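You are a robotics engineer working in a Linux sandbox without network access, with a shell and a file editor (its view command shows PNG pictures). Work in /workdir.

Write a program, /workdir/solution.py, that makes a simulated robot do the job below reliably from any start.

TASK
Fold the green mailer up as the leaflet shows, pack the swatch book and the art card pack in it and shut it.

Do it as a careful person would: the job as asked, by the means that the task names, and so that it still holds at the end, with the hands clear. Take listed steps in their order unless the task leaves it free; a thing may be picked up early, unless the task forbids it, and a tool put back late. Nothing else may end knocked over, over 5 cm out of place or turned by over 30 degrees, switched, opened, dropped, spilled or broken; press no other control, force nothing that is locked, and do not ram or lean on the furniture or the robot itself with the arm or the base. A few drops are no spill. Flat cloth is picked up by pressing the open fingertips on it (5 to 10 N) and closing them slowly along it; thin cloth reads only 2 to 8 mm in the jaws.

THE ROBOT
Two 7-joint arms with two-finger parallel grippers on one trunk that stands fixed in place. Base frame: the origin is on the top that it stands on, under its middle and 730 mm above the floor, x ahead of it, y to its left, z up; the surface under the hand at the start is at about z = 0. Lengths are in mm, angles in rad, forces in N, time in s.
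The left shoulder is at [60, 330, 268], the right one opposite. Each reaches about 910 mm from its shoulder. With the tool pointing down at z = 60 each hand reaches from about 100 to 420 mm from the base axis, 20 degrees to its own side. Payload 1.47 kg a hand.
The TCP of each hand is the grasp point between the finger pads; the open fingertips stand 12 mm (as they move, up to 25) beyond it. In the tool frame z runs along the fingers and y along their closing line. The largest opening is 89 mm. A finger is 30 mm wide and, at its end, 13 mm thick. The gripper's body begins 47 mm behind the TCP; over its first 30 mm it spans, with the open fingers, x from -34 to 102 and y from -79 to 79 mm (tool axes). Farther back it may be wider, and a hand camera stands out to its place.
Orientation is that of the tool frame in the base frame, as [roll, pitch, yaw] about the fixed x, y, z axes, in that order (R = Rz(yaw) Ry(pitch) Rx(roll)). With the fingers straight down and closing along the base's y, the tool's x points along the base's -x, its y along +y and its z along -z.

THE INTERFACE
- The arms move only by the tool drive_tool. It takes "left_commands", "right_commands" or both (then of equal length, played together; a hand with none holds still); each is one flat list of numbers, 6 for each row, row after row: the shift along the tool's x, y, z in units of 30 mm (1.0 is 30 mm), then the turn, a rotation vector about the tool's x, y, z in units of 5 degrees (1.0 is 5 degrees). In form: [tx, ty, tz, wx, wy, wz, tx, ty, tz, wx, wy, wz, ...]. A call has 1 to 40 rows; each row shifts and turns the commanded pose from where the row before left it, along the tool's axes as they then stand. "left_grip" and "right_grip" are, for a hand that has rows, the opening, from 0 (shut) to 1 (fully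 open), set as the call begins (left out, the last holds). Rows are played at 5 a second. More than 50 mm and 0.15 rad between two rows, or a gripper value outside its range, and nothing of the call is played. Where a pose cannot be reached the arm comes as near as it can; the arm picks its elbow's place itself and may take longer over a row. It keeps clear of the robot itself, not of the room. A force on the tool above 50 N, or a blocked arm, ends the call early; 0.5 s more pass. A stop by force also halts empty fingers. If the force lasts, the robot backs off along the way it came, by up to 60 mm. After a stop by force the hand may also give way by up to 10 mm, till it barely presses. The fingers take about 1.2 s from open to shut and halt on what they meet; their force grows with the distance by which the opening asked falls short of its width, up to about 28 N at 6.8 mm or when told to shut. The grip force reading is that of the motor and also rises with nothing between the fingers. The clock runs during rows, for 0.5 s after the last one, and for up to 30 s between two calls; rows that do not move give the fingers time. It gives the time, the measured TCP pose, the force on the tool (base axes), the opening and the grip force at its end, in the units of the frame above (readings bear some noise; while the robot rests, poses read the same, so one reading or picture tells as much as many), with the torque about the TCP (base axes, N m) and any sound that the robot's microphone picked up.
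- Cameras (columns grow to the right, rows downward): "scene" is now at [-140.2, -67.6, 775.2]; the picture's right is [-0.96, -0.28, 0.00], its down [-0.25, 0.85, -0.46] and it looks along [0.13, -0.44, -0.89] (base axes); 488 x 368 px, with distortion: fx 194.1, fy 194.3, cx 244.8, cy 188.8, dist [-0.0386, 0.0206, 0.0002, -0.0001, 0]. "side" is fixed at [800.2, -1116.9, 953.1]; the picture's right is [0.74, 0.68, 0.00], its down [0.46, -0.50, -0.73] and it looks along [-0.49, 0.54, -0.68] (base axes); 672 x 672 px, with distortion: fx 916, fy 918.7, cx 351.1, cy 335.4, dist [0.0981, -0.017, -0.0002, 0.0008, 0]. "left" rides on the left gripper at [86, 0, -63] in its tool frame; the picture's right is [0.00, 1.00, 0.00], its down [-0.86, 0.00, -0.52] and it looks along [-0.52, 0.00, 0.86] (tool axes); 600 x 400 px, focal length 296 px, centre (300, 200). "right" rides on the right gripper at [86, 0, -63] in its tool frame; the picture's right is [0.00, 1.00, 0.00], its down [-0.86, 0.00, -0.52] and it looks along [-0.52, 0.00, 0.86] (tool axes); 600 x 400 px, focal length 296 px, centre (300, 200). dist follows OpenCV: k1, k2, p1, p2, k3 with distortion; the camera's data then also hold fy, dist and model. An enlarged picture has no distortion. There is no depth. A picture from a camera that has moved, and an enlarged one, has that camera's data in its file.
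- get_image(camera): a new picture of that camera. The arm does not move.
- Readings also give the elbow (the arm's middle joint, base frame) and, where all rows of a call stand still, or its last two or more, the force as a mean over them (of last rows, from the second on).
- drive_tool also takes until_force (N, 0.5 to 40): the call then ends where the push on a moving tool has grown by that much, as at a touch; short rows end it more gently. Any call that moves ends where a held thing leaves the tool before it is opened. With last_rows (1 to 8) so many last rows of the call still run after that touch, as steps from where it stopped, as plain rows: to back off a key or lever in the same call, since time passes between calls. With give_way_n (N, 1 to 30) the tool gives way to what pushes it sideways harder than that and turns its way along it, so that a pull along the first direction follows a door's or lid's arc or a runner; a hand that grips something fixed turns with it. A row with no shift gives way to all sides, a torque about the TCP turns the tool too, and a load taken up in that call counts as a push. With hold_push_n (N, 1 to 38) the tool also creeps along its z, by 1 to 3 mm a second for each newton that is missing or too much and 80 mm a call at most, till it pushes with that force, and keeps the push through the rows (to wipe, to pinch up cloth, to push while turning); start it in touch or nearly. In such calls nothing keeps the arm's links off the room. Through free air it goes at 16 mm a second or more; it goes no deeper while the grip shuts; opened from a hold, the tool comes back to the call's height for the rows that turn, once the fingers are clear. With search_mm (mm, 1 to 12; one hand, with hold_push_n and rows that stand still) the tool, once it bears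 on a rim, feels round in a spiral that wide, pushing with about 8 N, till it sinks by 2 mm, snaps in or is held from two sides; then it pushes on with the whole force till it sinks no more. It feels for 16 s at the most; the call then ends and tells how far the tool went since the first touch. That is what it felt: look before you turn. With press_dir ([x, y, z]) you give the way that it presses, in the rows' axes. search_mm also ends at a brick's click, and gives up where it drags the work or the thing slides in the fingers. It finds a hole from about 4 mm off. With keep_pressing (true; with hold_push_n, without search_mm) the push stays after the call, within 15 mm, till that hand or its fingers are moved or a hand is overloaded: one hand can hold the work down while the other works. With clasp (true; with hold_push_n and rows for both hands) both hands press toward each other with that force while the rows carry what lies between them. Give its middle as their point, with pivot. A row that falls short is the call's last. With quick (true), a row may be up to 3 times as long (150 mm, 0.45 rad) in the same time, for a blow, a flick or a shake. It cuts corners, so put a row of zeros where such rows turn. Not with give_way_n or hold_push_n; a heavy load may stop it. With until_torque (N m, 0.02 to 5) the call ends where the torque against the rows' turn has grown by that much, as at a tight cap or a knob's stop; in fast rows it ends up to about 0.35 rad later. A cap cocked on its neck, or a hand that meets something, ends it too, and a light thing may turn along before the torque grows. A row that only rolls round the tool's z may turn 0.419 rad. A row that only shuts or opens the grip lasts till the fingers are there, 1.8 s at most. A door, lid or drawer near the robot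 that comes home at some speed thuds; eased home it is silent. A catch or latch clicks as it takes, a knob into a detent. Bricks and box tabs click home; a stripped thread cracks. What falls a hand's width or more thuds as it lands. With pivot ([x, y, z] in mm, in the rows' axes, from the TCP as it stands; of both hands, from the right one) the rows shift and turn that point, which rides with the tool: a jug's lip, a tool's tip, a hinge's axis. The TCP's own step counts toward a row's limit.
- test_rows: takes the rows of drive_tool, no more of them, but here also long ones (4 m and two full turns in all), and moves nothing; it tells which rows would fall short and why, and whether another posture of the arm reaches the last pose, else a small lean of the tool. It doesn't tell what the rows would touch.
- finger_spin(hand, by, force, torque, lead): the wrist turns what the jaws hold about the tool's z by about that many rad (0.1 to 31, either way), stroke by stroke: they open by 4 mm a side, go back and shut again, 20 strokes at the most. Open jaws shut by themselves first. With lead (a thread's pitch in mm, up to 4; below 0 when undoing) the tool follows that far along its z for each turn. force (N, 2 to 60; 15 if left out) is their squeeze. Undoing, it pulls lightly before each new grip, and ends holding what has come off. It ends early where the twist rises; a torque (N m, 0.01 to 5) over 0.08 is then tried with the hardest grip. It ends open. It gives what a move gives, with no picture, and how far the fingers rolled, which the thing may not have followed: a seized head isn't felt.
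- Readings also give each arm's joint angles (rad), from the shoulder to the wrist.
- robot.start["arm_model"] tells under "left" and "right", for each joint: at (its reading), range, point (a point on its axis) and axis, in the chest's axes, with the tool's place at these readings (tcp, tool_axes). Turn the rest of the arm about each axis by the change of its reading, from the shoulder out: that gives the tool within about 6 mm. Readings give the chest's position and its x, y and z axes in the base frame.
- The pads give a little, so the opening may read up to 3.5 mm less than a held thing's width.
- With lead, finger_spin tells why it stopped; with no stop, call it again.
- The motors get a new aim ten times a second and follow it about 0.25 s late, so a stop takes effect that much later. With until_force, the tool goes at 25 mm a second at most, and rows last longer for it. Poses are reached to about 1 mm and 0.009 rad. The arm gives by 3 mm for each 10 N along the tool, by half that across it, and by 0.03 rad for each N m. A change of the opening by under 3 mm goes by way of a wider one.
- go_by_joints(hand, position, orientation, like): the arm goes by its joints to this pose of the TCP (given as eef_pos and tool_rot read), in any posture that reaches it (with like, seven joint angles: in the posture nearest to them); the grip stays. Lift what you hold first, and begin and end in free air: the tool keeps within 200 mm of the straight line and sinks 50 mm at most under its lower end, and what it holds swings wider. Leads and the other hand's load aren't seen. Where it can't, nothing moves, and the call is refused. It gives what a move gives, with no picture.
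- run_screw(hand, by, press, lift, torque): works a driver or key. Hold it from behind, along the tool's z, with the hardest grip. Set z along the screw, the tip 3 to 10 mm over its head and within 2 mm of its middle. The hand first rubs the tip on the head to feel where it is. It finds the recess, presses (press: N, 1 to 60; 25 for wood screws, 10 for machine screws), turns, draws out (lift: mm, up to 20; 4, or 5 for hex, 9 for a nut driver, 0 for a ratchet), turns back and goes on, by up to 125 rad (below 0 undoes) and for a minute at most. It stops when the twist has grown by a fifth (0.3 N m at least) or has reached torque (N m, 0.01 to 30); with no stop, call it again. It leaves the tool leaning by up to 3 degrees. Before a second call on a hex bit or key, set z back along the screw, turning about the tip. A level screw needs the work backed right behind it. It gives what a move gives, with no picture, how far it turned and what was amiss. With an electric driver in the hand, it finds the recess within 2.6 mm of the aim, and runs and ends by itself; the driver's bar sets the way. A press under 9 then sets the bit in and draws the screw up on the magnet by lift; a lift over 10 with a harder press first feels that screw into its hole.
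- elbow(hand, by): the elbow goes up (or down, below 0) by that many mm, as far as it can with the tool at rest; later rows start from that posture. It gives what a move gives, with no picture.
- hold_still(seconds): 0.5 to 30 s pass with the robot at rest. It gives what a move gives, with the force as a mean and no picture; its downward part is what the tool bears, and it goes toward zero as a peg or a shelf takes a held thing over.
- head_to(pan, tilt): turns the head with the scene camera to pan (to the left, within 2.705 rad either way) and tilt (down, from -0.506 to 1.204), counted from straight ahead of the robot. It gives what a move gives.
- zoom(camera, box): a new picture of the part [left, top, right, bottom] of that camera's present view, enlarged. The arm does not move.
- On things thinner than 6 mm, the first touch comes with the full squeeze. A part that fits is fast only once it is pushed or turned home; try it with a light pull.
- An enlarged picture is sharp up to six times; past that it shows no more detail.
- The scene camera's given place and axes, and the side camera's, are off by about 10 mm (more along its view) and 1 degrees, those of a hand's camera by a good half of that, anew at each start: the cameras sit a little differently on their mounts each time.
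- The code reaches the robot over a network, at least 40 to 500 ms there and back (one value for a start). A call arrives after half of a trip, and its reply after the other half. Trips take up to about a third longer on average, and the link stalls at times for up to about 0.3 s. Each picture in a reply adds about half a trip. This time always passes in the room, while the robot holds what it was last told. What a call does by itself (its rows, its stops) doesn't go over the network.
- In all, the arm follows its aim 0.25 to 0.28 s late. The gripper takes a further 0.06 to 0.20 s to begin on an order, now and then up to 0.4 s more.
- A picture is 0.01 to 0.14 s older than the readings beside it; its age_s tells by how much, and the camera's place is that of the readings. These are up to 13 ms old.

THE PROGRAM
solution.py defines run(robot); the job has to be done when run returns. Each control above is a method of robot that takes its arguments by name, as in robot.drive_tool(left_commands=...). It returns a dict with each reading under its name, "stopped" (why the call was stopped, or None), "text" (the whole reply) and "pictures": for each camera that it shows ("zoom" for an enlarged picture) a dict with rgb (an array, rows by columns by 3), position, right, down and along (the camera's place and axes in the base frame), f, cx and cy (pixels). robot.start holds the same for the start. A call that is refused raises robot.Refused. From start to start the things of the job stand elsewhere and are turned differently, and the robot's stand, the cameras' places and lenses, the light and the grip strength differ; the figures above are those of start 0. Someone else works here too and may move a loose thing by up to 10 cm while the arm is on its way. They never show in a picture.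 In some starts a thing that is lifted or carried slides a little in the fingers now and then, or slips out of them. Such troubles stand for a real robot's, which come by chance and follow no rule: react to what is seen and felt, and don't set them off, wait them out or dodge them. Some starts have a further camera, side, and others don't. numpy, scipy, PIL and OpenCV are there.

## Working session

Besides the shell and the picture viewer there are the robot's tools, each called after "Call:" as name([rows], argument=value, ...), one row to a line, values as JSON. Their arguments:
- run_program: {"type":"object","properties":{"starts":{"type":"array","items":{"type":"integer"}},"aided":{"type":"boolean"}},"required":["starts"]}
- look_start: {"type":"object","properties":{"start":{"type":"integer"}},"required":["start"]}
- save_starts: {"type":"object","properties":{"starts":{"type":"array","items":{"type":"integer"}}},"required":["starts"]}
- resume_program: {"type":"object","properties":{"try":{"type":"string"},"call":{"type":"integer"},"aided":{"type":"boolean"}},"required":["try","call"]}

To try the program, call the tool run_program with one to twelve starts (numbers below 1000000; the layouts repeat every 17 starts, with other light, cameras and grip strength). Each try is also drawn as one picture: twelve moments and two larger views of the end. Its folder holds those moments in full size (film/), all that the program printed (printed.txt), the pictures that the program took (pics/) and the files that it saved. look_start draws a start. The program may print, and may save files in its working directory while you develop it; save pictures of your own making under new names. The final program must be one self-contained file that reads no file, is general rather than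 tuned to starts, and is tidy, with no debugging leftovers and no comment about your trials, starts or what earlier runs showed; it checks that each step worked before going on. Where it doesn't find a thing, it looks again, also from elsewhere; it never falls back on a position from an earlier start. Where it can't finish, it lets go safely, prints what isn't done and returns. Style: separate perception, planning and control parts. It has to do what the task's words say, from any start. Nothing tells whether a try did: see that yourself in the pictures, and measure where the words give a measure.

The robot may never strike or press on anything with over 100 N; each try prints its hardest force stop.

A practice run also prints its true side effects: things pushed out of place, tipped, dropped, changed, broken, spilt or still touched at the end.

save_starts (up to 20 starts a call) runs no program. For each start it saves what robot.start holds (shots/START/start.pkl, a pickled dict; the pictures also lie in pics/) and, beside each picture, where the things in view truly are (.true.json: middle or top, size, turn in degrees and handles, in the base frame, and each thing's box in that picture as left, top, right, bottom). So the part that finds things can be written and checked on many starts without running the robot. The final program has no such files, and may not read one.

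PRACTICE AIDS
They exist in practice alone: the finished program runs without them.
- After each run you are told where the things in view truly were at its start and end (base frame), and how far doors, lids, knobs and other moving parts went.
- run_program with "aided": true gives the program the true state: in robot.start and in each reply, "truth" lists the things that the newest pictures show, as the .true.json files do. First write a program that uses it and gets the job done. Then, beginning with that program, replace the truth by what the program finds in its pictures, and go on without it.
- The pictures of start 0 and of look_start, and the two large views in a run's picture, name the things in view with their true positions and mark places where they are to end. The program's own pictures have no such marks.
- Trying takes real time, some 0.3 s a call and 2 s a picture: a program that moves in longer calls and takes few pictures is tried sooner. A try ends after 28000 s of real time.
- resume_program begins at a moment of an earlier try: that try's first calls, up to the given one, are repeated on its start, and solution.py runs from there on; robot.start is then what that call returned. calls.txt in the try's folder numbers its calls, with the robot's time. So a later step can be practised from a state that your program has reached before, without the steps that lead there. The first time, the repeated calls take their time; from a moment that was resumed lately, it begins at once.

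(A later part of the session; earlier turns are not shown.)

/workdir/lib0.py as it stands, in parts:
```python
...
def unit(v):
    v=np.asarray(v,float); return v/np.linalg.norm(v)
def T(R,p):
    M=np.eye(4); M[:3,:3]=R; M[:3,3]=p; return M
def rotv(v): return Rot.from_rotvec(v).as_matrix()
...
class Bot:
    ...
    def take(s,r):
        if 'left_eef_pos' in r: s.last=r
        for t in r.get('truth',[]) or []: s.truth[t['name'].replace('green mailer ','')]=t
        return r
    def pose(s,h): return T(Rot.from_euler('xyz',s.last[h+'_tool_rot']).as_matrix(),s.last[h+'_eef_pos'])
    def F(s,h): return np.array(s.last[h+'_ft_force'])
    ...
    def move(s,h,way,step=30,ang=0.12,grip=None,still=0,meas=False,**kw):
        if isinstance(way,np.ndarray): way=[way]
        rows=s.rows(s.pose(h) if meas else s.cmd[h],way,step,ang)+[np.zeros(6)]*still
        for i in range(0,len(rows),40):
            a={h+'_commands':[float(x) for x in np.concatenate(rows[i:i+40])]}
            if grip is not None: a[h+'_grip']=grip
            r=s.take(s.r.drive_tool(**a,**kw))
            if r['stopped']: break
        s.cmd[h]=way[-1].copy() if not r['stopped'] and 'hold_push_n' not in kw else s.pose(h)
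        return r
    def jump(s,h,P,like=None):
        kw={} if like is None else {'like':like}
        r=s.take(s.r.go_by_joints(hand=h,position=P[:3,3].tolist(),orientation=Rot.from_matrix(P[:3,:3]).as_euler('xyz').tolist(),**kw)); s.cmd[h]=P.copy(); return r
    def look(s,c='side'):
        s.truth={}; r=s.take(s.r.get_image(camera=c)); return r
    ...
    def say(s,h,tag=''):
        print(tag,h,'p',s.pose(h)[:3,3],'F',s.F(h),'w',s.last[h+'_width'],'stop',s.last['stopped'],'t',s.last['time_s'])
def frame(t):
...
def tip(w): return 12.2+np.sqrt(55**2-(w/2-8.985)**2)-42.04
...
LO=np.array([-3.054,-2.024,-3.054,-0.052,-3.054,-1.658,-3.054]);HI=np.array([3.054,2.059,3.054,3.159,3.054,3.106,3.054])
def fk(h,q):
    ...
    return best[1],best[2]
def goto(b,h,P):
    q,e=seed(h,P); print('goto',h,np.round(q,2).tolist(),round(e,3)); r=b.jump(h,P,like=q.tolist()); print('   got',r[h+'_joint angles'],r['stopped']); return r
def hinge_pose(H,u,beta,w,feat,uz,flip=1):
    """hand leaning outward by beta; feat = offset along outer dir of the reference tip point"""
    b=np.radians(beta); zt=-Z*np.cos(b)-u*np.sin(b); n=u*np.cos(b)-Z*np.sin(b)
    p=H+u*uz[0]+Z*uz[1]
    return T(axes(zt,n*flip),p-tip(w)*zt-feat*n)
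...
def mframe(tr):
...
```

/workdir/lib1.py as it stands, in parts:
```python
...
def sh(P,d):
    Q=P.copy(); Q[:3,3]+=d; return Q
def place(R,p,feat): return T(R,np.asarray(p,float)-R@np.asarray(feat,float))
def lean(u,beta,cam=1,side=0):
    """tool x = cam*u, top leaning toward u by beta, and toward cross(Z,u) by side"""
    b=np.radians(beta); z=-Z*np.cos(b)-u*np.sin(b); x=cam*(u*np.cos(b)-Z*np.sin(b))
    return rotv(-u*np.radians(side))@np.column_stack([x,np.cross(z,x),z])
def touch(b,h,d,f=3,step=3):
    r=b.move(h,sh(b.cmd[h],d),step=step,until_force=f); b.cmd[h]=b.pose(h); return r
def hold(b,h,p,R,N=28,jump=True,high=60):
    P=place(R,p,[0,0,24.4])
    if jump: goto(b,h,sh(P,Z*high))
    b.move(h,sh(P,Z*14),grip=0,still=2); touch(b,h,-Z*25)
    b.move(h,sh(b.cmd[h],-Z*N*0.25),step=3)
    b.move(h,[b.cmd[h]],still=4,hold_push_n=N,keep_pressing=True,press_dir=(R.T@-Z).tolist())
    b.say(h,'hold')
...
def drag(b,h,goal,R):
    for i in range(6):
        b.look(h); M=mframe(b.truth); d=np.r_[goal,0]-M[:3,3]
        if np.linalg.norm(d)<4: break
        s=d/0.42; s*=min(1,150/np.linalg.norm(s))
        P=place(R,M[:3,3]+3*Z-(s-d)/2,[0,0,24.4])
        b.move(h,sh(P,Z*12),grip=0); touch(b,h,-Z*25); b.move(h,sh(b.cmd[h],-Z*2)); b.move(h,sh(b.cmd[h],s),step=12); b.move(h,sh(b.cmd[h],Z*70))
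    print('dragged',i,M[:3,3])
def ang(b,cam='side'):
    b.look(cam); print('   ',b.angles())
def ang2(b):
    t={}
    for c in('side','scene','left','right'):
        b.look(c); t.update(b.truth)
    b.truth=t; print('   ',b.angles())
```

```bash
cd /workdir && tail -12 runs/018_start6/calls.txt | tr '\n' ';'; cat > exp.py <<'E'
def run(robot):
    b=Bot(robot)
    h='right'; P0=b.pose(h); u=unit([np.cos(0.05),np.sin(0.05),0]); 
    b.say(h,'start')
    for pre in (2,3,4,5,6):
        P=sh(P0,-u*pre); b.move(h,P,meas=True); b.say(h,'pre%d'%pre)
        arc=lambda a: sh(P,-u*60*(1-np.cos(np.radians(a)))+Z*60*np.sin(np.radians(a)))
        b.move(h,[arc(a) for a in range(5,41,5)]); b.say(h,'40'); b.say('left'); ang(b)
        if b.truth['front wall']['now']>20: break
        b.move(h,[sh(b.cmd[h],u*25),sh(P0,u*6+Z*5)]); touch(b,h,-Z*8,2);touch(b,h,-u*15,5,step=2); P0=b.pose(h); b.say(h,'edge')
E
cat lib0.py lib1.py exp.py > solution.py
```

```text
20 28.2 s go_by_joints;21 29.8 s drive_tool;22 31.5 s drive_tool;23 32.9 s drive_tool;24 34.6 s drive_tool;25 36.2 s go_by_joints;26 38.0 s drive_tool;27 39.9 s drive_tool;28 42.0 s drive_tool;29 42.9 s drive_tool;30 45.3 s drive_tool;31 45.5 s get_image;
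```

Call:
resume_program(try="018_start6", call=28, aided=true)

```text
start 6: the program ran to its end; ended at 63 s after 15 calls; force stops 0; side effects: mailer is still touched; mailer front is still touched; picture: runs/019_start6/film.png
truly, at the start (base frame, mm): green mailer middle [265.0, -9.0, 2.0], turned 92.0 degrees; swatch book middle [246.0, -392.0, 9.0], turned 88.0 degrees; green mailer inside top [261.0, -9.0, 3.0], turned 92.0 degrees; art card pack middle [262.0, 266.0, 9.0], turned 38.0 degrees; green mailer right front ear middle [344.0, 104.0, 2.0], turned to -0.0 degrees (shut 90.0, open 0.0); green mailer front wall middle [349.0, -5.0, 2.0], turned to -0.0 degrees (shut 90.0, open 0.0); green mailer right outer wall middle [260.0, 110.0, 2.0], turned to -0.0 degrees (shut 90.0, open 0.0); green mailer right wall top middle [259.0, 144.0, 2.0], turned to 0.0 degrees (shut 90.0, open 0.0); green mailer right inner wall middle [257.0, 177.0, 2.0], turned to 0.0 degrees (shut 90.0, open 0.0); green mailer left front ear middle [353.0, -114.0, 2.0], turned to -0.0 degrees (shut 90.0, open 0.0); green mailer left inner wall middle [273.0, -195.0, 2.0], turned to 0.0 degrees (shut 90.0, open 0.0); green mailer right back ear middle [178.0, 96.0, 2.0], turned to 0.0 degrees (shut 90.0, open 0.0); green mailer left wall top middle [272.0, -161.0, 2.0], turned to 0.0 degrees (shut 90.0, open 0.0); green mailer back wall middle [181.0, -12.0, 2.0], turned to -0.0 degrees (shut 90.0, open 0.0); green mailer left outer wall middle [271.0, -128.0, 2.0], turned to -0.0 degrees (shut 90.0, open 0.0); green mailer left back ear middle [187.0, -121.0, 2.0], turned to 0.0 degrees (shut 90.0, open 0.0)
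truly, at the end (base frame, mm): green mailer middle [227.0, -18.0, 2.0], turned 93.0 degrees; swatch book middle [246.0, -392.0, 9.0], turned 88.0 degrees; green mailer inside top [223.0, -18.0, 3.0], turned 93.0 degrees; art card pack middle [262.0, 266.0, 9.0], turned 38.0 degrees; green mailer back wall middle [142.0, -22.0, 2.0], turned to 0.1 degrees (shut 90.0, open 0.0); green mailer front wall middle [303.0, -15.0, 22.0], turned to 41.5 degrees (shut 90.0, open 0.0); green mailer left front ear middle [307.0, -123.0, 21.0], turned to 0.0 degrees (shut 90.0, open 0.0); green mailer right back ear middle [139.0, 87.0, 2.0], turned to 0.2 degrees (shut 90.0, open 0.0); green mailer right outer wall middle [221.0, 101.0, 2.0], turned to 0.0 degrees (shut 90.0, open 0.0); green mailer left back ear middle [148.0, -130.0, 2.0], turned to 0.0 degrees (shut 90.0, open 0.0); green mailer left outer wall middle [232.0, -137.0, 2.0], turned to 0.0 degrees (shut 90.0, open 0.0); green mailer lid middle [59.0, -25.0, 2.0], turned to -0.0 degrees (shut 90.0, open 0.0); green mailer right front ear middle [298.0, 94.0, 21.0], turned to 0.0 degrees (shut 90.0, open 0.0); green mailer right wall top middle [220.0, 135.0, 2.0], turned to -0.0 degrees (shut 90.0, open 0.0); green mailer left wall top middle [233.0, -171.0, 2.0], turned to 0.0 degrees (shut 90.0, open 0.0); green mailer right lid wing middle [55.0, 74.0, 2.0], turned to 0.0 degrees (shut 90.0, open 0.0)
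truly, parts that move: green mailer right front ear turns from 90 (shut) to 0 (open) degrees: -0 at the start, -0 to -0 on the way, 0 at the end; green mailer front wall turns from 90 (shut) to 0 (open) degrees: -0 at the start, -0 to 41.5 on the way, 41.5 at the end; green mailer right outer wall turns from 90 (shut) to 0 (open) degrees: -0 at the start, -0 to -0 on the way, 0 at the end; green mailer right wall top turns from 90 (shut) to 0 (open) degrees: 0 at the start, 0 to 0 on the way, -0 at the end; green mailer right inner wall turns from 90 (shut) to 0 (open) degrees: 0 at the start, 0 to 0 on the way, -0 at the end; green mailer left front ear turns from 90 (shut) to 0 (open) degrees: -0 at the start, -0 to -0 on the way, 0 at the end; green mailer left inner wall turns from 90 (shut) to 0 (open) degrees: 0 at the start, 0 to 0 on the way, 0 at the end; green mailer right back ear turns from 90 (shut) to 0 (open) degrees: 0 at the start, 0 to 0.2 on the way, 0.2 at the end
start right p [358.4 -50.6  24.4] F [0.5 0.6 0.6] w 0.0 stop stopped in row 8 (right hand): the force on the tool changed by as much as was asked; the commanded pose now lies on the row's line, as far along as the tool got t 41.7
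pre2 right p [358.1 -50.7  24.6] F [5.  0.  0.6] w 0.0 stop None t 42.6
40 right p [342.3 -50.8  62.1] F [0.7 0.3 0.4] w 0.0 stop None t 45.0
 left p [195.2 -14.2  30.7] F [-1.3  8.8 28.2] w 0.1 stop None t 45.0
    bw=0 fw=0 lbe=0 lfe=0 low=0 lwt=0 l=-0 rbe=0 rfe=0 rlw=0 row=0 rwt=-0 M=[227.0, -17.0, 2.0] 93.0 tilt 0
edge right p [358.2 -50.1  24.9] F [1.1 0.9 0.9] w 0.0 stop stopped in row 7 (right hand): the force on the tool changed by as much as was asked; the commanded pose now lies on the row's line, as far along as the tool got t 50.2
pre3 right p [358.3 -50.1  26. ] F [ 5.2  0.2 -0.5] w 0.0 stop None t 51.2
40 right p [341.7 -51.   63.7] F [0.2 0.3 0.8] w 0.0 stop None t 53.5
 left p [195.2 -14.6  30.7] F [-1.7  8.2 26.2] w 0.1 stop None t 53.5
    bw=0 fw=-0 lbe=0 lfe=0 low=0 lwt=0 l=-0 rbe=0 rfe=0 rlw=0 row=0 rwt=-0 M=[227.0, -18.0, 2.0] 93.0 tilt 0
edge right p [358.4 -50.   24.7] F [ 0.7 -0.1  0.5] w 0.0 stop stopped in row 7 (right hand): the force on the tool changed by as much as was asked; the commanded pose now lies on the row's line, as far along as the tool got t 58.8
pre4 right p [358.2 -50.1  25.6] F [ 8.9 -0.9  0. ] w 0.0 stop None t 59.7
40 right p [343.5 -50.9  64.9] F [ 6.  -0.1  0.6] w 0.0 stop None t 62.1
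 left p [195.1 -14.9  30.8] F [-1.4  6.7 26.9] w 0.1 stop None t 62.1
    bw=0 fw=42 lbe=0 lfe=0 low=0 lwt=0 l=-0 rbe=0 rfe=0 rlw=0 row=0 rwt=-0 M=[227.0, -18.0, 2.0] 93.0 tilt 0
```

```bash
cd /workdir
cat >> lib1.py <<'E'
def boxes(w):
    return np.array([[-16,16,-w/2-13,w/2+13,-25,tip(w)],[-20,20,-min(79,w/2+34),min(79,w/2+34),-60,-25],[-15,15,-90,90,-95,-50],[-34,31,-58,58,-165,-47],[-60,-30,-18,18,-135,-80],[70,112,-22,22,-110,-55],[31,70,-10,10,-130,-100],[-45,45,-45,45,-260,-160]],float)
def cloud(w):
    out=[]
    for B in boxes(w):
        g=np.stack(np.meshgrid(*[np.linspace(B[2*i],B[2*i+1],int((B[2*i+1]-B[2*i])/14)+2) for i in range(3)]),-1).reshape(-1,3); out.append(g)
    return np.vstack(out)
def sdf(P,w,pts):
    q=(pts-P[:3,3])@P[:3,:3]; B=boxes(w); d=np.maximum(B[:,0::2]-q[:,None],q[:,None]-B[:,1::2])
    return (np.linalg.norm(np.maximum(d,0),axis=2)+np.minimum(d.max(2),0)).min(1)
def gap(way,w,Q,wq):
    c=cloud(wq)@Q[:3,:3].T+Q[:3,3]
    return round(min(sdf(P,w,c).min() for P in way),1)
def D(u,a): return u*np.cos(np.radians(a))+Z*np.sin(np.radians(a))
def lift_edge(b,h,E,u,R,ft,pre=6):
    P=place(R,E+u*7,ft)
    b.move(h,sh(P,Z*10),grip=0,still=2); touch(b,h,-Z*12,2); b.say(h,'table')
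    touch(b,h,-u*20,5,step=2); b.say(h,'edge')
    P=b.cmd[h]; b.move(h,sh(P,-u*pre-Z*1.5)); b.say(h,'pre')
    return P
E
cat > exp.py <<'E'
def run(robot):
    b=Bot(robot)
    ang2(b); M=mframe(b.truth); W=lambda x,y,z=0:(M@[x,y,z,1])[:3]
    u=-M[:3,1]; ex=M[:3,0]
    hold(b,'left',W(68,27,3),lean(ex,25),30); Q=b.pose('left')
    h='right'; R=lean(u,0,-1); ft=[16,0,24.4]
    goto(b,h,place(R,W(25,-140,70),ft))
    P=lift_edge(b,h,W(25,-114),u,R,ft)
    H=(P@np.r_[ft,1])[:3]-60*u; print('H err',H-W(25,-54))
    way=[place(R,H+60*D(u,a)-6*u*(1-a/110),ft) for a in range(5,56,5)]+[place(R,H+38*Z+1.5*u,ft)]
    print('gap',gap(way,0,Q,0))
    b.move(h,way,step=8); b.say(h,'90'); ang(b)
    H=H-ex*65
    pt=lambda a,r=38: place(R,H+r*D(u,a)+1.5*D(u,a-90)+1.5*Z,ft)
    b.move(h,[pt(70,38),sh(pt(45,62),u*6)]) if 0 else None
    b.move(h,[sh(b.cmd[h],u*48),sh(b.cmd[h],u*48-ex*65)]); ang(b)
    for top in (150,165,172):
        way=[pt(a) for a in np.linspace(90,top,8)]
        print('gap',gap(way,0,Q,0))
        b.move(h,way,step=10); b.say(h,top); ang(b)
        b.move(h,way[::-1]+[sh(way[0],u*20)],step=15); ang(b)
    b.move(h,sh(b.cmd[h],Z*60)); b.say('left')
E
cat lib0.py lib1.py exp.py > solution.py; sed -n 14,20p runs/018_start6/calls.txt
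```

```text
14 22.9 s drive_tool
15 23.2 s get_image
16 23.5 s get_image
17 23.9 s get_image
18 24.2 s get_image
19 24.5 s get_image
20 28.2 s go_by_joints
```

Call:
resume_program(try="018_start6", call=15, aided=true)

```text
start 6: the program crashed; ended at 25 s after 5 calls; force stops 0; side effects: none; picture: runs/020_start6/film.png
truly, at the start (base frame, mm): green mailer middle [265.0, -9.0, 2.0], turned 92.0 degrees; swatch book middle [246.0, -392.0, 9.0], turned 88.0 degrees; green mailer inside top [261.0, -9.0, 3.0], turned 92.0 degrees; art card pack middle [262.0, 266.0, 9.0], turned 38.0 degrees; green mailer right front ear middle [344.0, 104.0, 2.0], turned to -0.0 degrees (shut 90.0, open 0.0); green mailer front wall middle [349.0, -5.0, 2.0], turned to -0.0 degrees (shut 90.0, open 0.0); green mailer right outer wall middle [260.0, 110.0, 2.0], turned to -0.0 degrees (shut 90.0, open 0.0); green mailer right wall top middle [259.0, 144.0, 2.0], turned to 0.0 degrees (shut 90.0, open 0.0); green mailer right inner wall middle [257.0, 177.0, 2.0], turned to 0.0 degrees (shut 90.0, open 0.0); green mailer left front ear middle [353.0, -114.0, 2.0], turned to -0.0 degrees (shut 90.0, open 0.0); green mailer left inner wall middle [273.0, -195.0, 2.0], turned to 0.0 degrees (shut 90.0, open 0.0); green mailer right back ear middle [178.0, 96.0, 2.0], turned to 0.0 degrees (shut 90.0, open 0.0); green mailer left wall top middle [272.0, -161.0, 2.0], turned to 0.0 degrees (shut 90.0, open 0.0); green mailer back wall middle [181.0, -12.0, 2.0], turned to -0.0 degrees (shut 90.0, open 0.0); green mailer left outer wall middle [271.0, -128.0, 2.0], turned to -0.0 degrees (shut 90.0, open 0.0); green mailer left back ear middle [187.0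, -121.0, 2.0], turned to 0.0 degrees (shut 90.0, open 0.0)
truly, at the end (base frame, mm): green mailer middle [227.0, -16.0, 2.0], turned 93.0 degrees; swatch book middle [246.0, -392.0, 9.0], turned 88.0 degrees; green mailer inside top [223.0, -16.0, 3.0], turned 93.0 degrees; art card pack middle [262.0, 266.0, 9.0], turned 38.0 degrees; green mailer front wall middle [311.0, -12.0, 2.0], turned to 0.1 degrees (shut 90.0, open 0.0); green mailer back wall middle [142.0, -20.0, 2.0], turned to 0.0 degrees (shut 90.0, open 0.0); green mailer right outer wall middle [221.0, 103.0, 2.0], turned to 0.0 degrees (shut 90.0, open 0.0); green mailer left outer wall middle [232.0, -135.0, 2.0], turned to 0.0 degrees (shut 90.0, open 0.0); green mailer right front ear middle [305.0, 96.0, 2.0], turned to 0.0 degrees (shut 90.0, open 0.0); green mailer right back ear middle [139.0, 89.0, 2.0], turned to 0.2 degrees (shut 90.0, open 0.0); green mailer left front ear middle [315.0, -121.0, 2.0], turned to 0.0 degrees (shut 90.0, open 0.0); green mailer left back ear middle [149.0, -129.0, 2.0], turned to 0.0 degrees (shut 90.0, open 0.0); green mailer right wall top middle [220.0, 137.0, 2.0], turned to -0.0 degrees (shut 90.0, open 0.0); green mailer left wall top middle [234.0, -169.0, 2.0], turned to 0.0 degrees (shut 90.0, open 0.0); green mailer lid middle [59.0, -24.0, 2.0], turned to 0.0 degrees (shut 90.0, open 0.0); green mailer right inner wall middle [218.0, 170.0, 2.0], turned to -0.0 degrees (shut 90.0, open 0.0)
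truly, parts that move: green mailer right front ear turns from 90 (shut) to 0 (open) degrees: -0 at the start, -0 to -0 on the way, 0 at the end; green mailer front wall turns from 90 (shut) to 0 (open) degrees: -0 at the start, -0 to 0.1 on the way, 0.1 at the end; green mailer right outer wall turns from 90 (shut) to 0 (open) degrees: -0 at the start, -0 to -0 on the way, 0 at the end; green mailer right wall top turns from 90 (shut) to 0 (open) degrees: 0 at the start, 0 to 0 on the way, -0 at the end; green mailer right inner wall turns from 90 (shut) to 0 (open) degrees: 0 at the start, 0 to 0 on the way, -0 at the end; green mailer left front ear turns from 90 (shut) to 0 (open) degrees: -0 at the start, -0 to -0 on the way, 0 at the end; green mailer left inner wall turns from 90 (shut) to 0 (open) degrees: 0 at the start, 0 to 0 on the way, 0 at the end; green mailer right back ear turns from 90 (shut) to 0 (open) degrees: 0 at the start, 0 to 0.2 on the way, 0.2 at the end
    bw=0 fw=0 lbe=0 lfe=0 low=0 lwt=0 l=0 rbe=0 rfe=0 riw=-0 row=0 rwt=-0 M=[227.0, -16.0, 2.0] 93.0 tilt 0
goto left [1.18, -0.47, -0.0, 3.08, 0.89, 0.18, 1.95] 0.0
Traceback (most recent call last):
  File "solution.py", line 166, in run
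    hold(b,'left',W(68,27,3),lean(ex,25),30); Q=b.pose('left')
    ~~~~^^^^^^^^^^^^^^^^^^^^^^^^^^^^^^^^^^^^
  File "solution.py", line 120, in hold
    if jump: goto(b,h,sh(P,Z*high))
             ~~~~^^^^^^^^^^^^^^^^^^
  File "solution.py", line 84, in goto
    q,e=seed(h,P); print('goto',h,np.round(q,2).tolist(),round(e,3)); r=b.jump(h,P,like=q.tolist()); print('   got',r[h+'_joint angles'],r['stopped']); return r
                                                                        ~~~~~~^^^^^^^^^^^^^^^^^^^^^
  File "solution.py", line 42, in jump
    r=s.take(s.r.go_by_joints(hand=h,position=P[:3,3].tolist(),orientation=Rot.from_matrix(P[:3,:3]).as_euler('xyz').tolist(),**kw)); s.cmd[h]=P.copy(); return r
             ~~~~~~~~~~~~~~~~^^^^^^^^^^^^^^^^^^^^^^^^^^^^^^^^^^^^^^^^^^^^^^^^^^^^^^^^^^^^^^^^^^^^^^^^^^^^^^^^^^^^^^^^^^^^^^^^^^^^^^
Refused: it found no way there; nothing moved
```

```bash
cd /workdir && python3 - <<'E'
s=open('lib0.py').read()
a=s.index('def ik('); e=s.index('def goto(')
s=s[:a]+'''def pcost(q,ax,pt):
    ey=abs(pt[3,1])-390; g=np.zeros(7)
    c=0.5*q[2]**2+0.6*q[4]**2+12*max(q[3]-2.6,0)**2+4*max(abs(q[6])-2.6,0)**2+(max(ey,0)/40)**2
    g[2]=q[2]; g[4]=1.2*q[4]; g[3]=24*max(q[3]-2.6,0); g[6]=8*max(abs(q[6])-2.6,0)*np.sign(q[6])
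    if ey>0: g[:3]+=2*ey/1600*np.sign(pt[3,1])*np.cross(ax[:3],pt[3]-pt[:3])[:,1]
    return c,g
def ik(h,P,q,it=60):
    q=np.array(q,float)
    for k in range(it):
        X,ax,pt=fk(h,q)
        e=np.r_[(P[:3,3]-X[:3,3])/300,Rot.from_matrix(P[:3,:3]@X[:3,:3].T).as_rotvec()]
        J=np.vstack([np.cross(ax,X[:3,3]-pt).T/300,ax.T])
        Ji=J.T@np.linalg.inv(J@J.T+1e-4*np.eye(6))
        c,g=pcost(q,ax,pt)
        n=(np.eye(7)-Ji@J)@g*0.1*(k<it-6); n*=min(1,0.08/(np.abs(n).max()+1e-9))
        d=Ji@e-n
        q=np.clip(q+d*min(1,0.4/(np.abs(d).max()+1e-9)),LO+0.03,HI-0.03)
    return q,np.linalg.norm(e),c
def seed(h,P):
    sg=1 if h=='right' else -1
    a=np.arctan2(P[1,3]+330*sg,P[0,3]-60); best=None
    for q7 in(-2.5,-1,1,2.5):
        q,e,c=ik(h,P,[a*sg,0,0,2,0,1.1,q7])
        c+=e*300
        if best is None or c<best[0]: best=(c,q,e)
    return best[1],best[2]
'''+s[e:]
s=s.replace("print('goto',h,np.round(q,2).tolist(),round(e,3)); r=b.jump(h,P,like=q.tolist()); print('   got',r[h+'_joint angles'],r['stopped']); return r","r=b.jump(h,P,like=q.tolist()); print('goto',h,np.round(q,1).tolist(),round(e,3),np.round(r[h+'_joint angles'],1).tolist(),r['stopped'] or ''); return r")
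open('lib0.py','w').write(s)
E
cat lib0.py lib1.py > L.py; python3 - <<'E'
exec(open('/workdir/L.py').read())
for p in ([200,50,63],[200,50,3],[260,-60,3]):
  for be in(15,25,35):
    for cam in (1,-1):
        P=place(lean(Y,be,cam),p,[0,0,24.4]); q,e=seed('left',P); print(p,be,cam,np.round(q,2).tolist(),round(e,3),fk('left',q)[2][3])
E
```

```text
[200, 50, 63] 15 1 [1.01, -0.41, 0.09, 2.98, 0.44, 0.37, 2.28] 0.0 [ 18.8 387.  557.2]
[200, 50, 63] 15 -1 [1.01, -0.41, 0.1, 2.98, 0.44, 0.37, -0.87] 0.0 [ 18.2 386.7 557.2]
[200, 50, 63] 25 1 [0.97, -0.45, 0.2, 3.03, 1.08, 0.29, 1.73] 0.0 [  5.7 390.8 554.3]
[200, 50, 63] 25 -1 [0.97, -0.45, 0.2, 3.03, 1.08, 0.29, -1.41] 0.0 [  5.7 390.8 554.3]
[200, 50, 63] 35 1 [0.47, -0.06, -0.09, 3.0, -1.5, -0.56, -2.78] 0.0 [ 91.9 319.3 563.8]
[200, 50, 63] 35 -1 [0.48, -0.06, -0.11, 3.0, -1.5, -0.56, 0.36] 0.0 [ 92.  319.5 563.8]
[200, 50, 3] 15 1 [1.26, -0.08, -0.02, 2.93, 1.01, 0.1, 1.82] 0.0 [ 69.5 304.  564.4]
[200, 50, 3] 15 -1 [1.26, -0.08, -0.02, 2.92, 1.01, 0.1, -1.33] 0.0 [ 69.4 304.  564.4]
[200, 50, 3] 25 1 [1.26, -0.06, -0.06, 2.85, 1.92, 0.16, 0.87] 0.0 [ 73.2 299.2 563.8]
[200, 50, 3] 25 -1 [1.24, -0.06, -0.04, 2.85, 1.92, 0.16, -2.27] 0.0 [ 72.9 299.1 563.8]
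[200, 50, 3] 35 1 [1.1, -0.09, -0.06, 2.9, 2.2, 0.36, 0.46] 0.0 [ 75.1 307.4 564.4]
[200, 50, 3] 35 -1 [0.93, 0.33, -0.41, 3.05, -0.94, -0.83, -0.15] 0.0 [160.4 231.3 530.3]
[260, -60, 3] 15 1 [0.71, 0.22, 0.37, 2.57, 0.33, 0.14, 2.32] 0.0 [132.5 242.3 543.1]
[260, -60, 3] 15 -1 [0.7, 0.22, 0.38, 2.57, 0.32, 0.14, -0.82] 0.0 [132.9 242.6 543. ]
[260, -60, 3] 25 1 [0.9, 0.23, 0.27, 2.51, 1.49, 0.11, 1.25] 0.0 [121.2 230.2 541.7]
[260, -60, 3] 25 -1 [0.87, 0.23, 0.3, 2.51, 1.49, 0.11, -1.89] 0.0 [123.3 231.1 541.5]
[260, -60, 3] 35 1 [1.15, 0.47, -0.47, 2.6, -1.11, -0.72, -2.8] 0.0 [153.2 181.  508.2]
[260, -60, 3] 35 -1 [0.43, 0.41, 0.27, 2.68, -0.86, -0.49, -0.04] 0.0 [202.6 248.8 516.3]
```

```bash
cd /workdir && cat > exp.py <<'E'
def run(robot):
    b=Bot(robot)
    h='left'
    def test(P,step=20):
        rows=b.rows(b.cmd[h],[P],step,0.12)
        r=robot.test_rows(**{h+'_commands':[float(x) for x in np.concatenate(rows)]})
        return r
    goto(b,h,T(lean(Y,0),[260,0,100]))
    r=test(place(lean(Y,25),[200,50,3],[0,0,24.4])); print({k:v for k,v in r.items() if k!='truth'})
    for p,be in(([200,50,60],25),([200,0,3],25),([200,-30,3],25),([200,0,3],35),([200,100,3],25),([200,150,3],0),([200,190,3],0),([235,230,3],0),([0,125,3],0),([0,110,3],0)):
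        P=place(lean(Y,be),p,[0,0,24.4])
        print(p,be,test(P)['text'][:330])
    for p,be in(([200,50,60],25),([200,0,60],25),([200,-30,60],25),([200,150,60],0),([235,230,60],0),([200,230,60],0),([10,125,80],0)):
        P=place(lean(Y,be) if p[0]>50 else lean(X,0),p,[0,0,24.4])
        try: goto(b,h,P)
        except robot.Refused as e: print(p,be,np.round(seed(h,P)[0],2).tolist(),e)
E
cat lib0.py lib1.py exp.py > solution.py
```

```text
(no output)
```

Call:
resume_program(try="018_start6", call=15)

```text
start 6: the program ran to its end; ended at 40 s after 19 calls; force stops 0; side effects: none; picture: runs/021_start6/film.png
truly, at the start (base frame, mm): green mailer middle [265.0, -9.0, 2.0], turned 92.0 degrees; swatch book middle [246.0, -392.0, 9.0], turned 88.0 degrees; green mailer inside top [261.0, -9.0, 3.0], turned 92.0 degrees; art card pack middle [262.0, 266.0, 9.0], turned 38.0 degrees; green mailer right front ear middle [344.0, 104.0, 2.0], turned to -0.0 degrees (shut 90.0, open 0.0); green mailer front wall middle [349.0, -5.0, 2.0], turned to -0.0 degrees (shut 90.0, open 0.0); green mailer right outer wall middle [260.0, 110.0, 2.0], turned to -0.0 degrees (shut 90.0, open 0.0); green mailer right wall top middle [259.0, 144.0, 2.0], turned to 0.0 degrees (shut 90.0, open 0.0); green mailer right inner wall middle [257.0, 177.0, 2.0], turned to 0.0 degrees (shut 90.0, open 0.0); green mailer left front ear middle [353.0, -114.0, 2.0], turned to -0.0 degrees (shut 90.0, open 0.0); green mailer left inner wall middle [273.0, -195.0, 2.0], turned to 0.0 degrees (shut 90.0, open 0.0); green mailer right back ear middle [178.0, 96.0, 2.0], turned to 0.0 degrees (shut 90.0, open 0.0); green mailer left wall top middle [272.0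, -161.0, 2.0], turned to 0.0 degrees (shut 90.0, open 0.0); green mailer back wall middle [181.0, -12.0, 2.0], turned to -0.0 degrees (shut 90.0, open 0.0); green mailer left outer wall middle [271.0, -128.0, 2.0], turned to -0.0 degrees (shut 90.0, open 0.0); green mailer left back ear middle [187.0, -121.0, 2.0], turned to 0.0 degrees (shut 90.0, open 0.0)
truly, at the end (base frame, mm): green mailer middle [227.0, -16.0, 2.0], turned 93.0 degrees; swatch book middle [246.0, -392.0, 9.0], turned 88.0 degrees; green mailer inside top [223.0, -16.0, 3.0], turned 93.0 degrees; art card pack middle [262.0, 266.0, 9.0], turned 38.0 degrees; green mailer right lid wing middle [54.0, 75.0, 2.0], turned to 0.0 degrees (shut 90.0, open 0.0); green mailer right back ear middle [139.0, 89.0, 2.0], turned to 0.2 degrees (shut 90.0, open 0.0); green mailer tuck flap middle [-20.0, -28.0, 2.0], turned to -0.0 degrees (shut 90.0, open 0.0); green mailer lid middle [59.0, -24.0, 2.0], turned to 0.0 degrees (shut 90.0, open 0.0); green mailer back wall middle [142.0, -20.0, 2.0], turned to 0.0 degrees (shut 90.0, open 0.0); green mailer right wall top middle [220.0, 137.0, 2.0], turned to -0.0 degrees (shut 90.0, open 0.0); green mailer right outer wall middle [221.0, 103.0, 2.0], turned to 0.0 degrees (shut 90.0, open 0.0); green mailer right inner wall middle [218.0, 170.0, 2.0], turned to -0.0 degrees (shut 90.0, open 0.0); green mailer left front ear middle [315.0, -121.0, 2.0], turned to 0.0 degrees (shut 90.0, open 0.0); green mailer left inner wall middle [236.0, -202.0, 2.0], turned to 0.0 degrees (shut 90.0, open 0.0); green mailer left wall top middle [234.0, -169.0, 2.0], turned to 0.0 degrees (shut 90.0, open 0.0); green mailer left lid wing middle [64.0, -123.0, 2.0],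 turned to 0.1 degrees (shut 90.0, open 0.0)
truly, parts that move: green mailer right front ear turns from 90 (shut) to 0 (open) degrees: -0 at the start, -0 to -0 on the way, 0 at the end; green mailer front wall turns from 90 (shut) to 0 (open) degrees: -0 at the start, -0 to 0.1 on the way, 0.1 at the end; green mailer right outer wall turns from 90 (shut) to 0 (open) degrees: -0 at the start, -0 to -0 on the way, 0 at the end; green mailer right wall top turns from 90 (shut) to 0 (open) degrees: 0 at the start, 0 to 0 on the way, -0 at the end; green mailer right inner wall turns from 90 (shut) to 0 (open) degrees: 0 at the start, 0 to 0 on the way, -0 at the end; green mailer left front ear turns from 90 (shut) to 0 (open) degrees: -0 at the start, -0 to -0 on the way, 0 at the end; green mailer left inner wall turns from 90 (shut) to 0 (open) degrees: 0 at the start, 0 to 0 on the way, 0 at the end; green mailer right back ear turns from 90 (shut) to 0 (open) degrees: 0 at the start, 0 to 0.2 on the way, 0.2 at the end
goto left [1.0, -0.1, 0.0, 2.5, 0.0, 0.7, 2.6] 0.0 [0.8, -0.1, 0.2, 2.5, 0.0, 0.7, 2.6] 
{'stopped': None, 'text': 'every row is in reach', 'every row is in reach': '', 'pictures': {}}
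[200, 50, 60] 25 every row is in reach
[200, 0, 3] 25 every row is in reach
[200, -30, 3] 25 every row is in reach
[200, 0, 3] 35 every row is in reach
[200, 100, 3] 25 every row is in reach
[200, 150, 3] 0 every row is in reach
[200, 190, 3] 0 left hand would fall short: row 11 (row 11: the arm would meet the robot's body; short by 14.0 mm and 0.0 rad; another posture of the arm reaches the last pose)
[235, 230, 3] 0 every row is in reach
[0, 125, 3] 0 left hand would fall short: row 15 (row 15: the arm would meet the robot's body; short by 16.0 mm and 0.0 rad; another posture of the arm reaches the last pose)
[0, 110, 3] 0 every row is in reach
[200, 50, 60] 25 [1.02, -0.43, 0.15, 3.03, 1.08, 0.26, 1.73] it found no way there; nothing moved
goto left [1.3, -0.2, -0.1, 2.9, 1.0, 0.1, 1.8] 0.0 [1.3, -0.2, -0.0, 2.9, 1.0, 0.2, 1.8] 
goto left [1.5, -0.1, -0.2, 2.8, 1.0, 0.1, 1.8] 0.0 [1.4, -0.1, -0.1, 2.8, 1.0, 0.1, 1.8] 
goto left [0.6, -0.7, 0.5, 3.0, 0.4, 0.8, 2.2] 0.0 [0.6, -0.7, 0.5, 3.0, 0.4, 0.8, 2.2] 
goto left [0.4, -0.8, 0.2, 3.1, 0.2, 0.8, 1.9] 0.007 [0.3, -0.8, 0.3, 3.1, 0.3, 0.8, 1.9] 
[200, 230, 60] 0 [0.24, -1.19, 0.63, 3.13, 0.65, 1.15, 1.78] it found no way there; nothing moved
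goto left [2.8, -1.4, -1.1, 3.0, -1.0, 1.5, 2.6] 0.0 [2.7, -1.3, -1.0, 3.0, -1.0, 1.4, 2.6]
```

```bash
cd /workdir
python3 - <<'E'
s=open('/workdir/lib1.py').read()
s=s.replace("    if jump: goto(b,h,sh(P,Z*high))\n","    if jump: ready(b,h,sh(P,Z*high))\n")
s+='''def upright(R):
    z=R[:,2]; w=np.cross(z,-Z); n=np.linalg.norm(w)
    return R if n<1e-6 else rotv(w/n*np.arctan2(n,-z[2]))@R
def ready(b,h,P,z=130,via=None):
    """joint move to an upright pose near P, then rows"""
    s=np.array([60,330. if h=='left' else -330,0]); p=np.r_[P[:2,3] if via is None else via,0]; d=p-s; r=np.linalg.norm(d)
    p=s+d*max(1,320/r); p[2]=max(z,P[2,3])
    goto(b,h,T(upright(P[:3,:3]),p))
    return b.move(h,[T(P[:3,:3],np.r_[P[:2,3],p[2]]),P])
def reach(b,h,way):
    rows=b.rows(b.cmd[h],way,45,0.14)
    return b.r.test_rows(**{h+'_commands':[float(x) for x in np.concatenate(rows[:40])]})['text'][:260]
'''
open('/workdir/lib1.py','w').write(s)
s=open('/workdir/lib0.py').read()
s=s.replace("print(tag,h,'p',s.pose(h)[:3,3],'F',s.F(h),'w',s.last[h+'_width'],'stop',s.last['stopped'],'t',s.last['time_s'])","print(tag,h[0],s.pose(h)[:3,3],'F',s.F(h),'w',s.last[h+'_width'],'ey %.0f'%s.last[h+'_elbow'][1],(s.last['stopped'] or '').replace('the force on the tool changed by as much as was asked','touch').split(';')[0][:150])")
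s=s.replace("        s.cmd[h]=way[-1].copy() if","        if 'short' in r['text']: print('SHORT',[l for l in r['text'].split('\\n') if 'short' in l][0][:200])\n        s.cmd[h]=way[-1].copy() if")
open('/workdir/lib0.py','w').write(s)
E
cat > exp.py <<'E'
def run(robot):
    b=Bot(robot)
    goto(b,'right',T(lean(X,0,-1),[400,-250,200]))
    drag(b,'left',[235,-60],lean(X,0))
    ang2(b); M=mframe(b.truth); W=lambda x,y,z=0:(M@[x,y,z,1])[:3]
    u=-M[:3,1]; ex=M[:3,0]
    hold(b,'left',W(68,27,3),lean(ex,25),30); Q=b.pose('left')
    h='right'; R=lean(u,0,-1); ft=[16,0,24.4]
    ready(b,h,place(R,W(25,-140,70),ft))
    P=lift_edge(b,h,W(25,-114),u,R,ft)
    H=(P@np.r_[ft,1])[:3]-60*u; print('H err',H-W(25,-54))
    way=[place(R,H+60*D(u,a)-6*u*(1-a/110),ft) for a in range(5,56,5)]+[place(R,H+38*Z+1.5*u,ft)]
    print('gap',gap(way,0,Q,0))
    b.move(h,way,step=8); b.say(h,'90'); ang(b)
    H=H-ex*65
    pt=lambda a,r=38: place(R,H+r*D(u,a)+1.5*D(u,a-90)+1.5*Z,ft)
    b.move(h,[sh(b.cmd[h],u*48),sh(b.cmd[h],u*48-ex*65)]); ang(b)
    for top in (150,162,172):
        way=[pt(a) for a in np.linspace(90,top,8)]
        print('gap',gap(way,0,Q,0))
        b.move(h,way,step=10); b.say(h,top); ang(b)
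        b.move(h,way[::-1]+[sh(way[0],u*20)],step=15); ang(b)
    b.move(h,sh(b.cmd[h],Z*60)); b.say('left')
E
cat lib0.py lib1.py exp.py > solution.py
```

```text
(no output)
```

Call:
resume_program(try="018_start6", call=15, aided=true)

```text
start 6: the program ran to its end; ended at 98 s after 53 calls; force stops 1, the hardest at 50 N; side effects: mailer is still touched; picture: runs/022_start6/film.png
truly, at the start (base frame, mm): green mailer middle [265.0, -9.0, 2.0], turned 92.0 degrees; swatch book middle [246.0, -392.0, 9.0], turned 88.0 degrees; green mailer inside top [261.0, -9.0, 3.0], turned 92.0 degrees; art card pack middle [262.0, 266.0, 9.0], turned 38.0 degrees; green mailer right front ear middle [344.0, 104.0, 2.0], turned to -0.0 degrees (shut 90.0, open 0.0); green mailer front wall middle [349.0, -5.0, 2.0], turned to -0.0 degrees (shut 90.0, open 0.0); green mailer right outer wall middle [260.0, 110.0, 2.0], turned to -0.0 degrees (shut 90.0, open 0.0); green mailer right wall top middle [259.0, 144.0, 2.0], turned to 0.0 degrees (shut 90.0, open 0.0); green mailer right inner wall middle [257.0, 177.0, 2.0], turned to 0.0 degrees (shut 90.0, open 0.0); green mailer left front ear middle [353.0, -114.0, 2.0], turned to -0.0 degrees (shut 90.0, open 0.0); green mailer left inner wall middle [273.0, -195.0, 2.0], turned to 0.0 degrees (shut 90.0, open 0.0); green mailer right back ear middle [178.0, 96.0, 2.0], turned to 0.0 degrees (shut 90.0, open 0.0); green mailer left wall top middle [272.0, -161.0, 2.0], turned to 0.0 degrees (shut 90.0, open 0.0); green mailer back wall middle [181.0, -12.0, 2.0], turned to -0.0 degrees (shut 90.0, open 0.0); green mailer left outer wall middle [271.0, -128.0, 2.0], turned to -0.0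 degrees (shut 90.0, open 0.0); green mailer left back ear middle [187.0, -121.0, 2.0], turned to 0.0 degrees (shut 90.0, open 0.0)
truly, at the end (base frame, mm): green mailer middle [234.0, -61.0, 2.0], turned 90.0 degrees; swatch book middle [246.0, -392.0, 9.0], turned 88.0 degrees; green mailer inside top [230.0, -61.0, 3.0], turned 90.0 degrees; art card pack middle [262.0, 266.0, 9.0], turned 38.0 degrees; green mailer right outer wall middle [233.0, 58.0, 2.0], turned to 0.1 degrees (shut 90.0, open 0.0); green mailer right back ear middle [150.0, 47.0, 2.0], turned to 0.2 degrees (shut 90.0, open 0.0); green mailer right wall top middle [233.0, 92.0, 2.0], turned to 0.0 degrees (shut 90.0, open 0.0); green mailer back wall middle [149.0, -62.0, 2.0], turned to 0.1 degrees (shut 90.0, open 0.0); green mailer right inner wall middle [233.0, 125.0, 2.0], turned to 0.0 degrees (shut 90.0, open 0.0); green mailer right front ear middle [316.0, 48.0, 2.0], turned to 0.0 degrees (shut 90.0, open 0.0); green mailer front wall middle [318.0, -60.0, 2.0], turned to 0.0 degrees (shut 90.0, open 0.0); green mailer left front ear middle [318.0, -169.0, 2.0], turned to 0.0 degrees (shut 90.0, open 0.0); green mailer right lid wing middle [65.0, 37.0, 2.0], turned to 0.0 degrees (shut 90.0, open 0.0); green mailer lid middle [66.0, -62.0, 2.0], turned to -0.0 degrees (shut 90.0, open 0.0); green mailer left outer wall middle [235.0, -180.0, 2.0], turned to -0.0 degrees (shut 90.0, open 0.0); green mailer left wall top middle [235.0, -214.0, 2.0], turned to 0.0 degrees (shut 90.0, open 0.0)
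truly, parts that move: green mailer right front ear turns from 90 (shut) to 0 (open) degrees: -0 at the start, -0 to -0 on the way, 0 at the end; green mailer front wall turns from 90 (shut) to 0 (open) degrees: -0 at the start, -0 to 0.1 on the way, 0 at the end; green mailer right outer wall turns from 90 (shut) to 0 (open) degrees: -0 at the start, -0 to 0.1 on the way, 0.1 at the end; green mailer right wall top turns from 90 (shut) to 0 (open) degrees: 0 at the start, 0 to 0 on the way, 0 at the end; green mailer right inner wall turns from 90 (shut) to 0 (open) degrees: 0 at the start, 0 to 0 on the way, 0 at the end; green mailer left front ear turns from 90 (shut) to 0 (open) degrees: -0 at the start, -0 to -0 on the way, 0 at the end; green mailer left inner wall turns from 90 (shut) to 0 (open) degrees: 0 at the start, 0 to 0 on the way, 0 at the end; green mailer right back ear turns from 90 (shut) to 0 (open) degrees: 0 at the start, 0 to 0.2 on the way, 0.2 at the end
goto right [0.7, -0.4, -0.4, 2.5, -0.2, 1.0, -2.8] 0.0 [0.6, -0.4, -0.4, 2.5, -0.2, 1.0, -2.8] 
dragged 3 [235.  -58.6   0. ]
    bw=0 fw=0 lbe=0 lfe=0 liw=0 low=0 lwt=0 l=-0 rbe=0 rfe=0 row=0 rwt=0 M=[235.0, -58.0, 2.0] 91.0 tilt 0
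goto left [1.0, -0.3, 0.2, 2.6, 0.1, 0.8, 2.7] 0.0 [0.9, -0.3, 0.2, 2.6, 0.1, 0.8, 2.7] 
hold l [206.5  18.5  29.8] F [-1.8  7.  29.3] w 0.1 ey 275 
goto right [0.7, 0.1, -0.0, 2.3, 0.0, 0.8, -2.4] 0.0 [0.9, 0.1, -0.1, 2.3, 0.0, 0.8, -2.4] 
table r [371.6 -29.1  24.3] F [-0.7 -0.7 -0.1] w 0.1 ey -233 stopped in row 4 (right hand): touch
edge r [364.5 -30.9  24.4] F [-0.7  0.7  3.1] w 0.1 ey -238 stopped in row 5 (right hand): touch
pre r [364.3 -31.   24.5] F [ 8.  -1.7  3.7] w 0.1 ey -237 
H err [ 0.1 -0.3  0. ]
gap -6.6
90 r [306.3 -33.1  61.6] F [ 0.3  0.4 -0.1] w 0.1 ey -280 
    bw=0 fw=0 lbe=0 lfe=0 low=0 l=-0 rbe=0 rfe=0 riw=0 rlw=0 row=0 rwt=0 M=[234.0, -60.0, 2.0] 90.0 tilt 0
    bw=0 fw=0 lfe=0 low=0 lwt=0 l=-0 rbe=0 rfe=0 riw=0 rlw=0 row=0 rwt=0 M=[234.0, -60.0, 2.0] 90.0 tilt 0
gap 19.5
150 r [275.3 -98.7  44.9] F [-0.5  0.8 -0.7] w 0.1 ey -314 
    bw=0 fw=0 lbe=0 lfe=0 low=0 lwt=0 rbe=0 rfe=0 riw=0 rlw=0 row=0 rwt=0 M=[234.0, -60.0, 2.0] 90.0 tilt 0
    bw=0 fw=0 lfe=0 low=0 lwt=0 l=-0 rbe=0 rfe=0 riw=0 rlw=0 row=0 rwt=0 M=[234.0, -61.0, 2.0] 90.0 tilt 0
gap 17.2
162 r [270.4 -97.5  37.4] F [ 0.  -0.3 -0.1] w 0.1 ey -311 
    bw=0 fw=0 lbe=0 lfe=0 low=0 lwt=0 rbe=0 rfe=0 riw=0 rlw=0 row=0 rwt=0 M=[234.0, -61.0, 2.0] 90.0 tilt 0
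    bw=0 fw=0 lfe=0 low=0 lwt=0 l=-0 rbe=0 rfe=0 riw=0 rlw=0 row=0 rwt=0 M=[234.0, -61.0, 2.0] 90.0 tilt 0
gap 17.1
172 r [269.3 -97.8  29.2] F [-0.3  0.   0.3] w 0.1 ey -303 
    bw=0 fw=0 lbe=0 lfe=0 low=0 lwt=0 rbe=0 rfe=0 riw=0 rlw=0 row=0 rwt=0 M=[234.0, -61.0, 2.0] 90.0 tilt 0
    bw=0 fw=0 lfe=0 low=-0 lwt=0 l=-0 rbe=0 rfe=0 riw=0 rlw=0 row=0 rwt=0 M=[234.0, -61.0, 2.0] 90.0 tilt 0
 l [206.6  16.8  29.8] F [-3.3  5.1 31.4] w 0.1 ey 269
```

```bash
cd /workdir && cat runs/022_start6/calls.txt | tr '\n' ';' | cut -c1-1500; python3 - <<'E'
s=open('/workdir/lib0.py').read()
s=s.replace("        if 'left_eef_pos' in r: s.last=r\n","        if 'left_eef_pos' in r: s.last=r\n        if 'passed its limit' in (r.get('stopped') or '') or 'block' in (r.get('stopped') or ''): print('!!',r['time_s'],r['stopped'][:120])\n")
open('/workdir/lib0.py','w').write(s)
E
cat > exp.py <<'E'
def run(robot):
    b=Bot(robot)
    goto(b,'right',T(lean(X,0,-1),[400,-250,200]))
    ang2(b); M=mframe(b.truth); W=lambda x,y,z=0:(M@[x,y,z,1])[:3]
    u=-M[:3,1]; ex=M[:3,0]
    hold(b,'left',W(-35,30,3),lean(-u,28),32); Q=b.pose('left')
    h='right'
    for name,R,ft,w in(('side',lean(u,0,-1),[16,0,24.4],0),('pad',hinge_pose(W(0,0),u,3,88.9,0,(0,0),1)[:3,:3],[0,44.45,tip(88.9)],88.9)):
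        x=-45 if w==0 else -70
        up=place(R,W(x,-121,30),ft); print(name,'gap',gap([place(R,W(x,-114,0),ft)],w,Q,0))
        b.move(h,b.cmd[h],grip=w/88.9,still=3) if 0 else None
        ready(b,h,sh(up,u*30)); b.move(h,up,grip=w/88.9,still=5)
        for pre,dz,step in((4,0,5),(4,1.5,5),(7,1.5,5),(7,1.5,12),(7,1.5,2),(10,1.5,5),(10,3,5)):
            b.move(h,sh(up,-Z*24)); touch(b,h,-Z*9,2); touch(b,h,-u*15,4,step=2); P=b.cmd[h]
            b.move(h,sh(P,-u*pre-Z*dz)); F=b.F(h); z0=b.pose(h)[2,3]-P[2,3]
            b.move(h,sh(P,-u*(pre+1.2)+Z*12),step=step); b.look('right')
            print(name,pre,dz,step,'e',(P@np.r_[ft,1])[:3]-W(x,-114),'F',F,'z0 %.1f'%z0,'F2',b.F(h),'dz %.1f'%(b.pose(h)[2,3]-P[2,3]),'wall %.1f'%(60*np.sin(np.radians(b.truth['front wall']['now']))),b.last[h+'_width'])
            b.move(h,[sh(b.cmd[h],u*(pre+6)),up])
        b.move(h,sh(up,Z*100+u*60))
E
cat lib0.py lib1.py exp.py > solution.py
```

```text
1 2.3 s go_by_joints;2 7.1 s go_by_joints;3 7.4 s get_image;4 9.0 s drive_tool;5 11.0 s drive_tool;6 11.9 s drive_tool;7 14.3 s drive_tool;8 15.6 s drive_tool;9 15.9 s get_image;10 17.3 s drive_tool;11 19.4 s drive_tool;12 20.4 s drive_tool;13 21.6 s drive_tool;14 22.9 s drive_tool;15 22.6 s get_image;16 24.3 s go_by_joints;17 24.5 s get_image;18 25.9 s drive_tool;19 27.9 s drive_tool;20 28.8 s drive_tool;21 30.1 s drive_tool;22 31.5 s drive_tool;23 31.7 s get_image;24 32.9 s drive_tool;25 34.9 s drive_tool;26 35.9 s drive_tool;27 38.3 s drive_tool;28 39.8 s drive_tool;29 40.0 s get_image;30 41.5 s drive_tool;31 43.4 s drive_tool;32 44.4 s drive_tool;33 45.8 s drive_tool;34 47.1 s drive_tool;35 47.4 s get_image;36 47.8 s get_image;37 48.1 s get_image;38 48.4 s get_image;39 48.8 s get_image;40 51.7 s go_by_joints;41 53.7 s drive_tool;42 55.3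 s drive_tool;43 57.1 s drive_tool;44 58.5 s drive_tool;45 60.3 s drive_tool;46 62.7 s go_by_joints;47 64.8 s drive_tool;48 66.5 s drive_tool;49 68.5 s drive_tool;50 70.3 s drive_tool;51 71.2 s drive_tool;52 75.1 s drive_tool;53 75.3 s get_image;54 77.3 s drive_tool;55 77.6 s get_image;56 80.9 s drive_tool;57 81.1 s get_image;58 84.2 s drive_tool;59 84.4 s get_image;60 87.1 s drive_tool;61 87.3 s get_image;62 90.2 s drive_tool;63 90.4 s get_image;64 93.1 s drive_tool;65 93.3 s get_image;66 96.3 s drive_tool;67 96.5 s get_image;68 97.8 s drive_tool;
```

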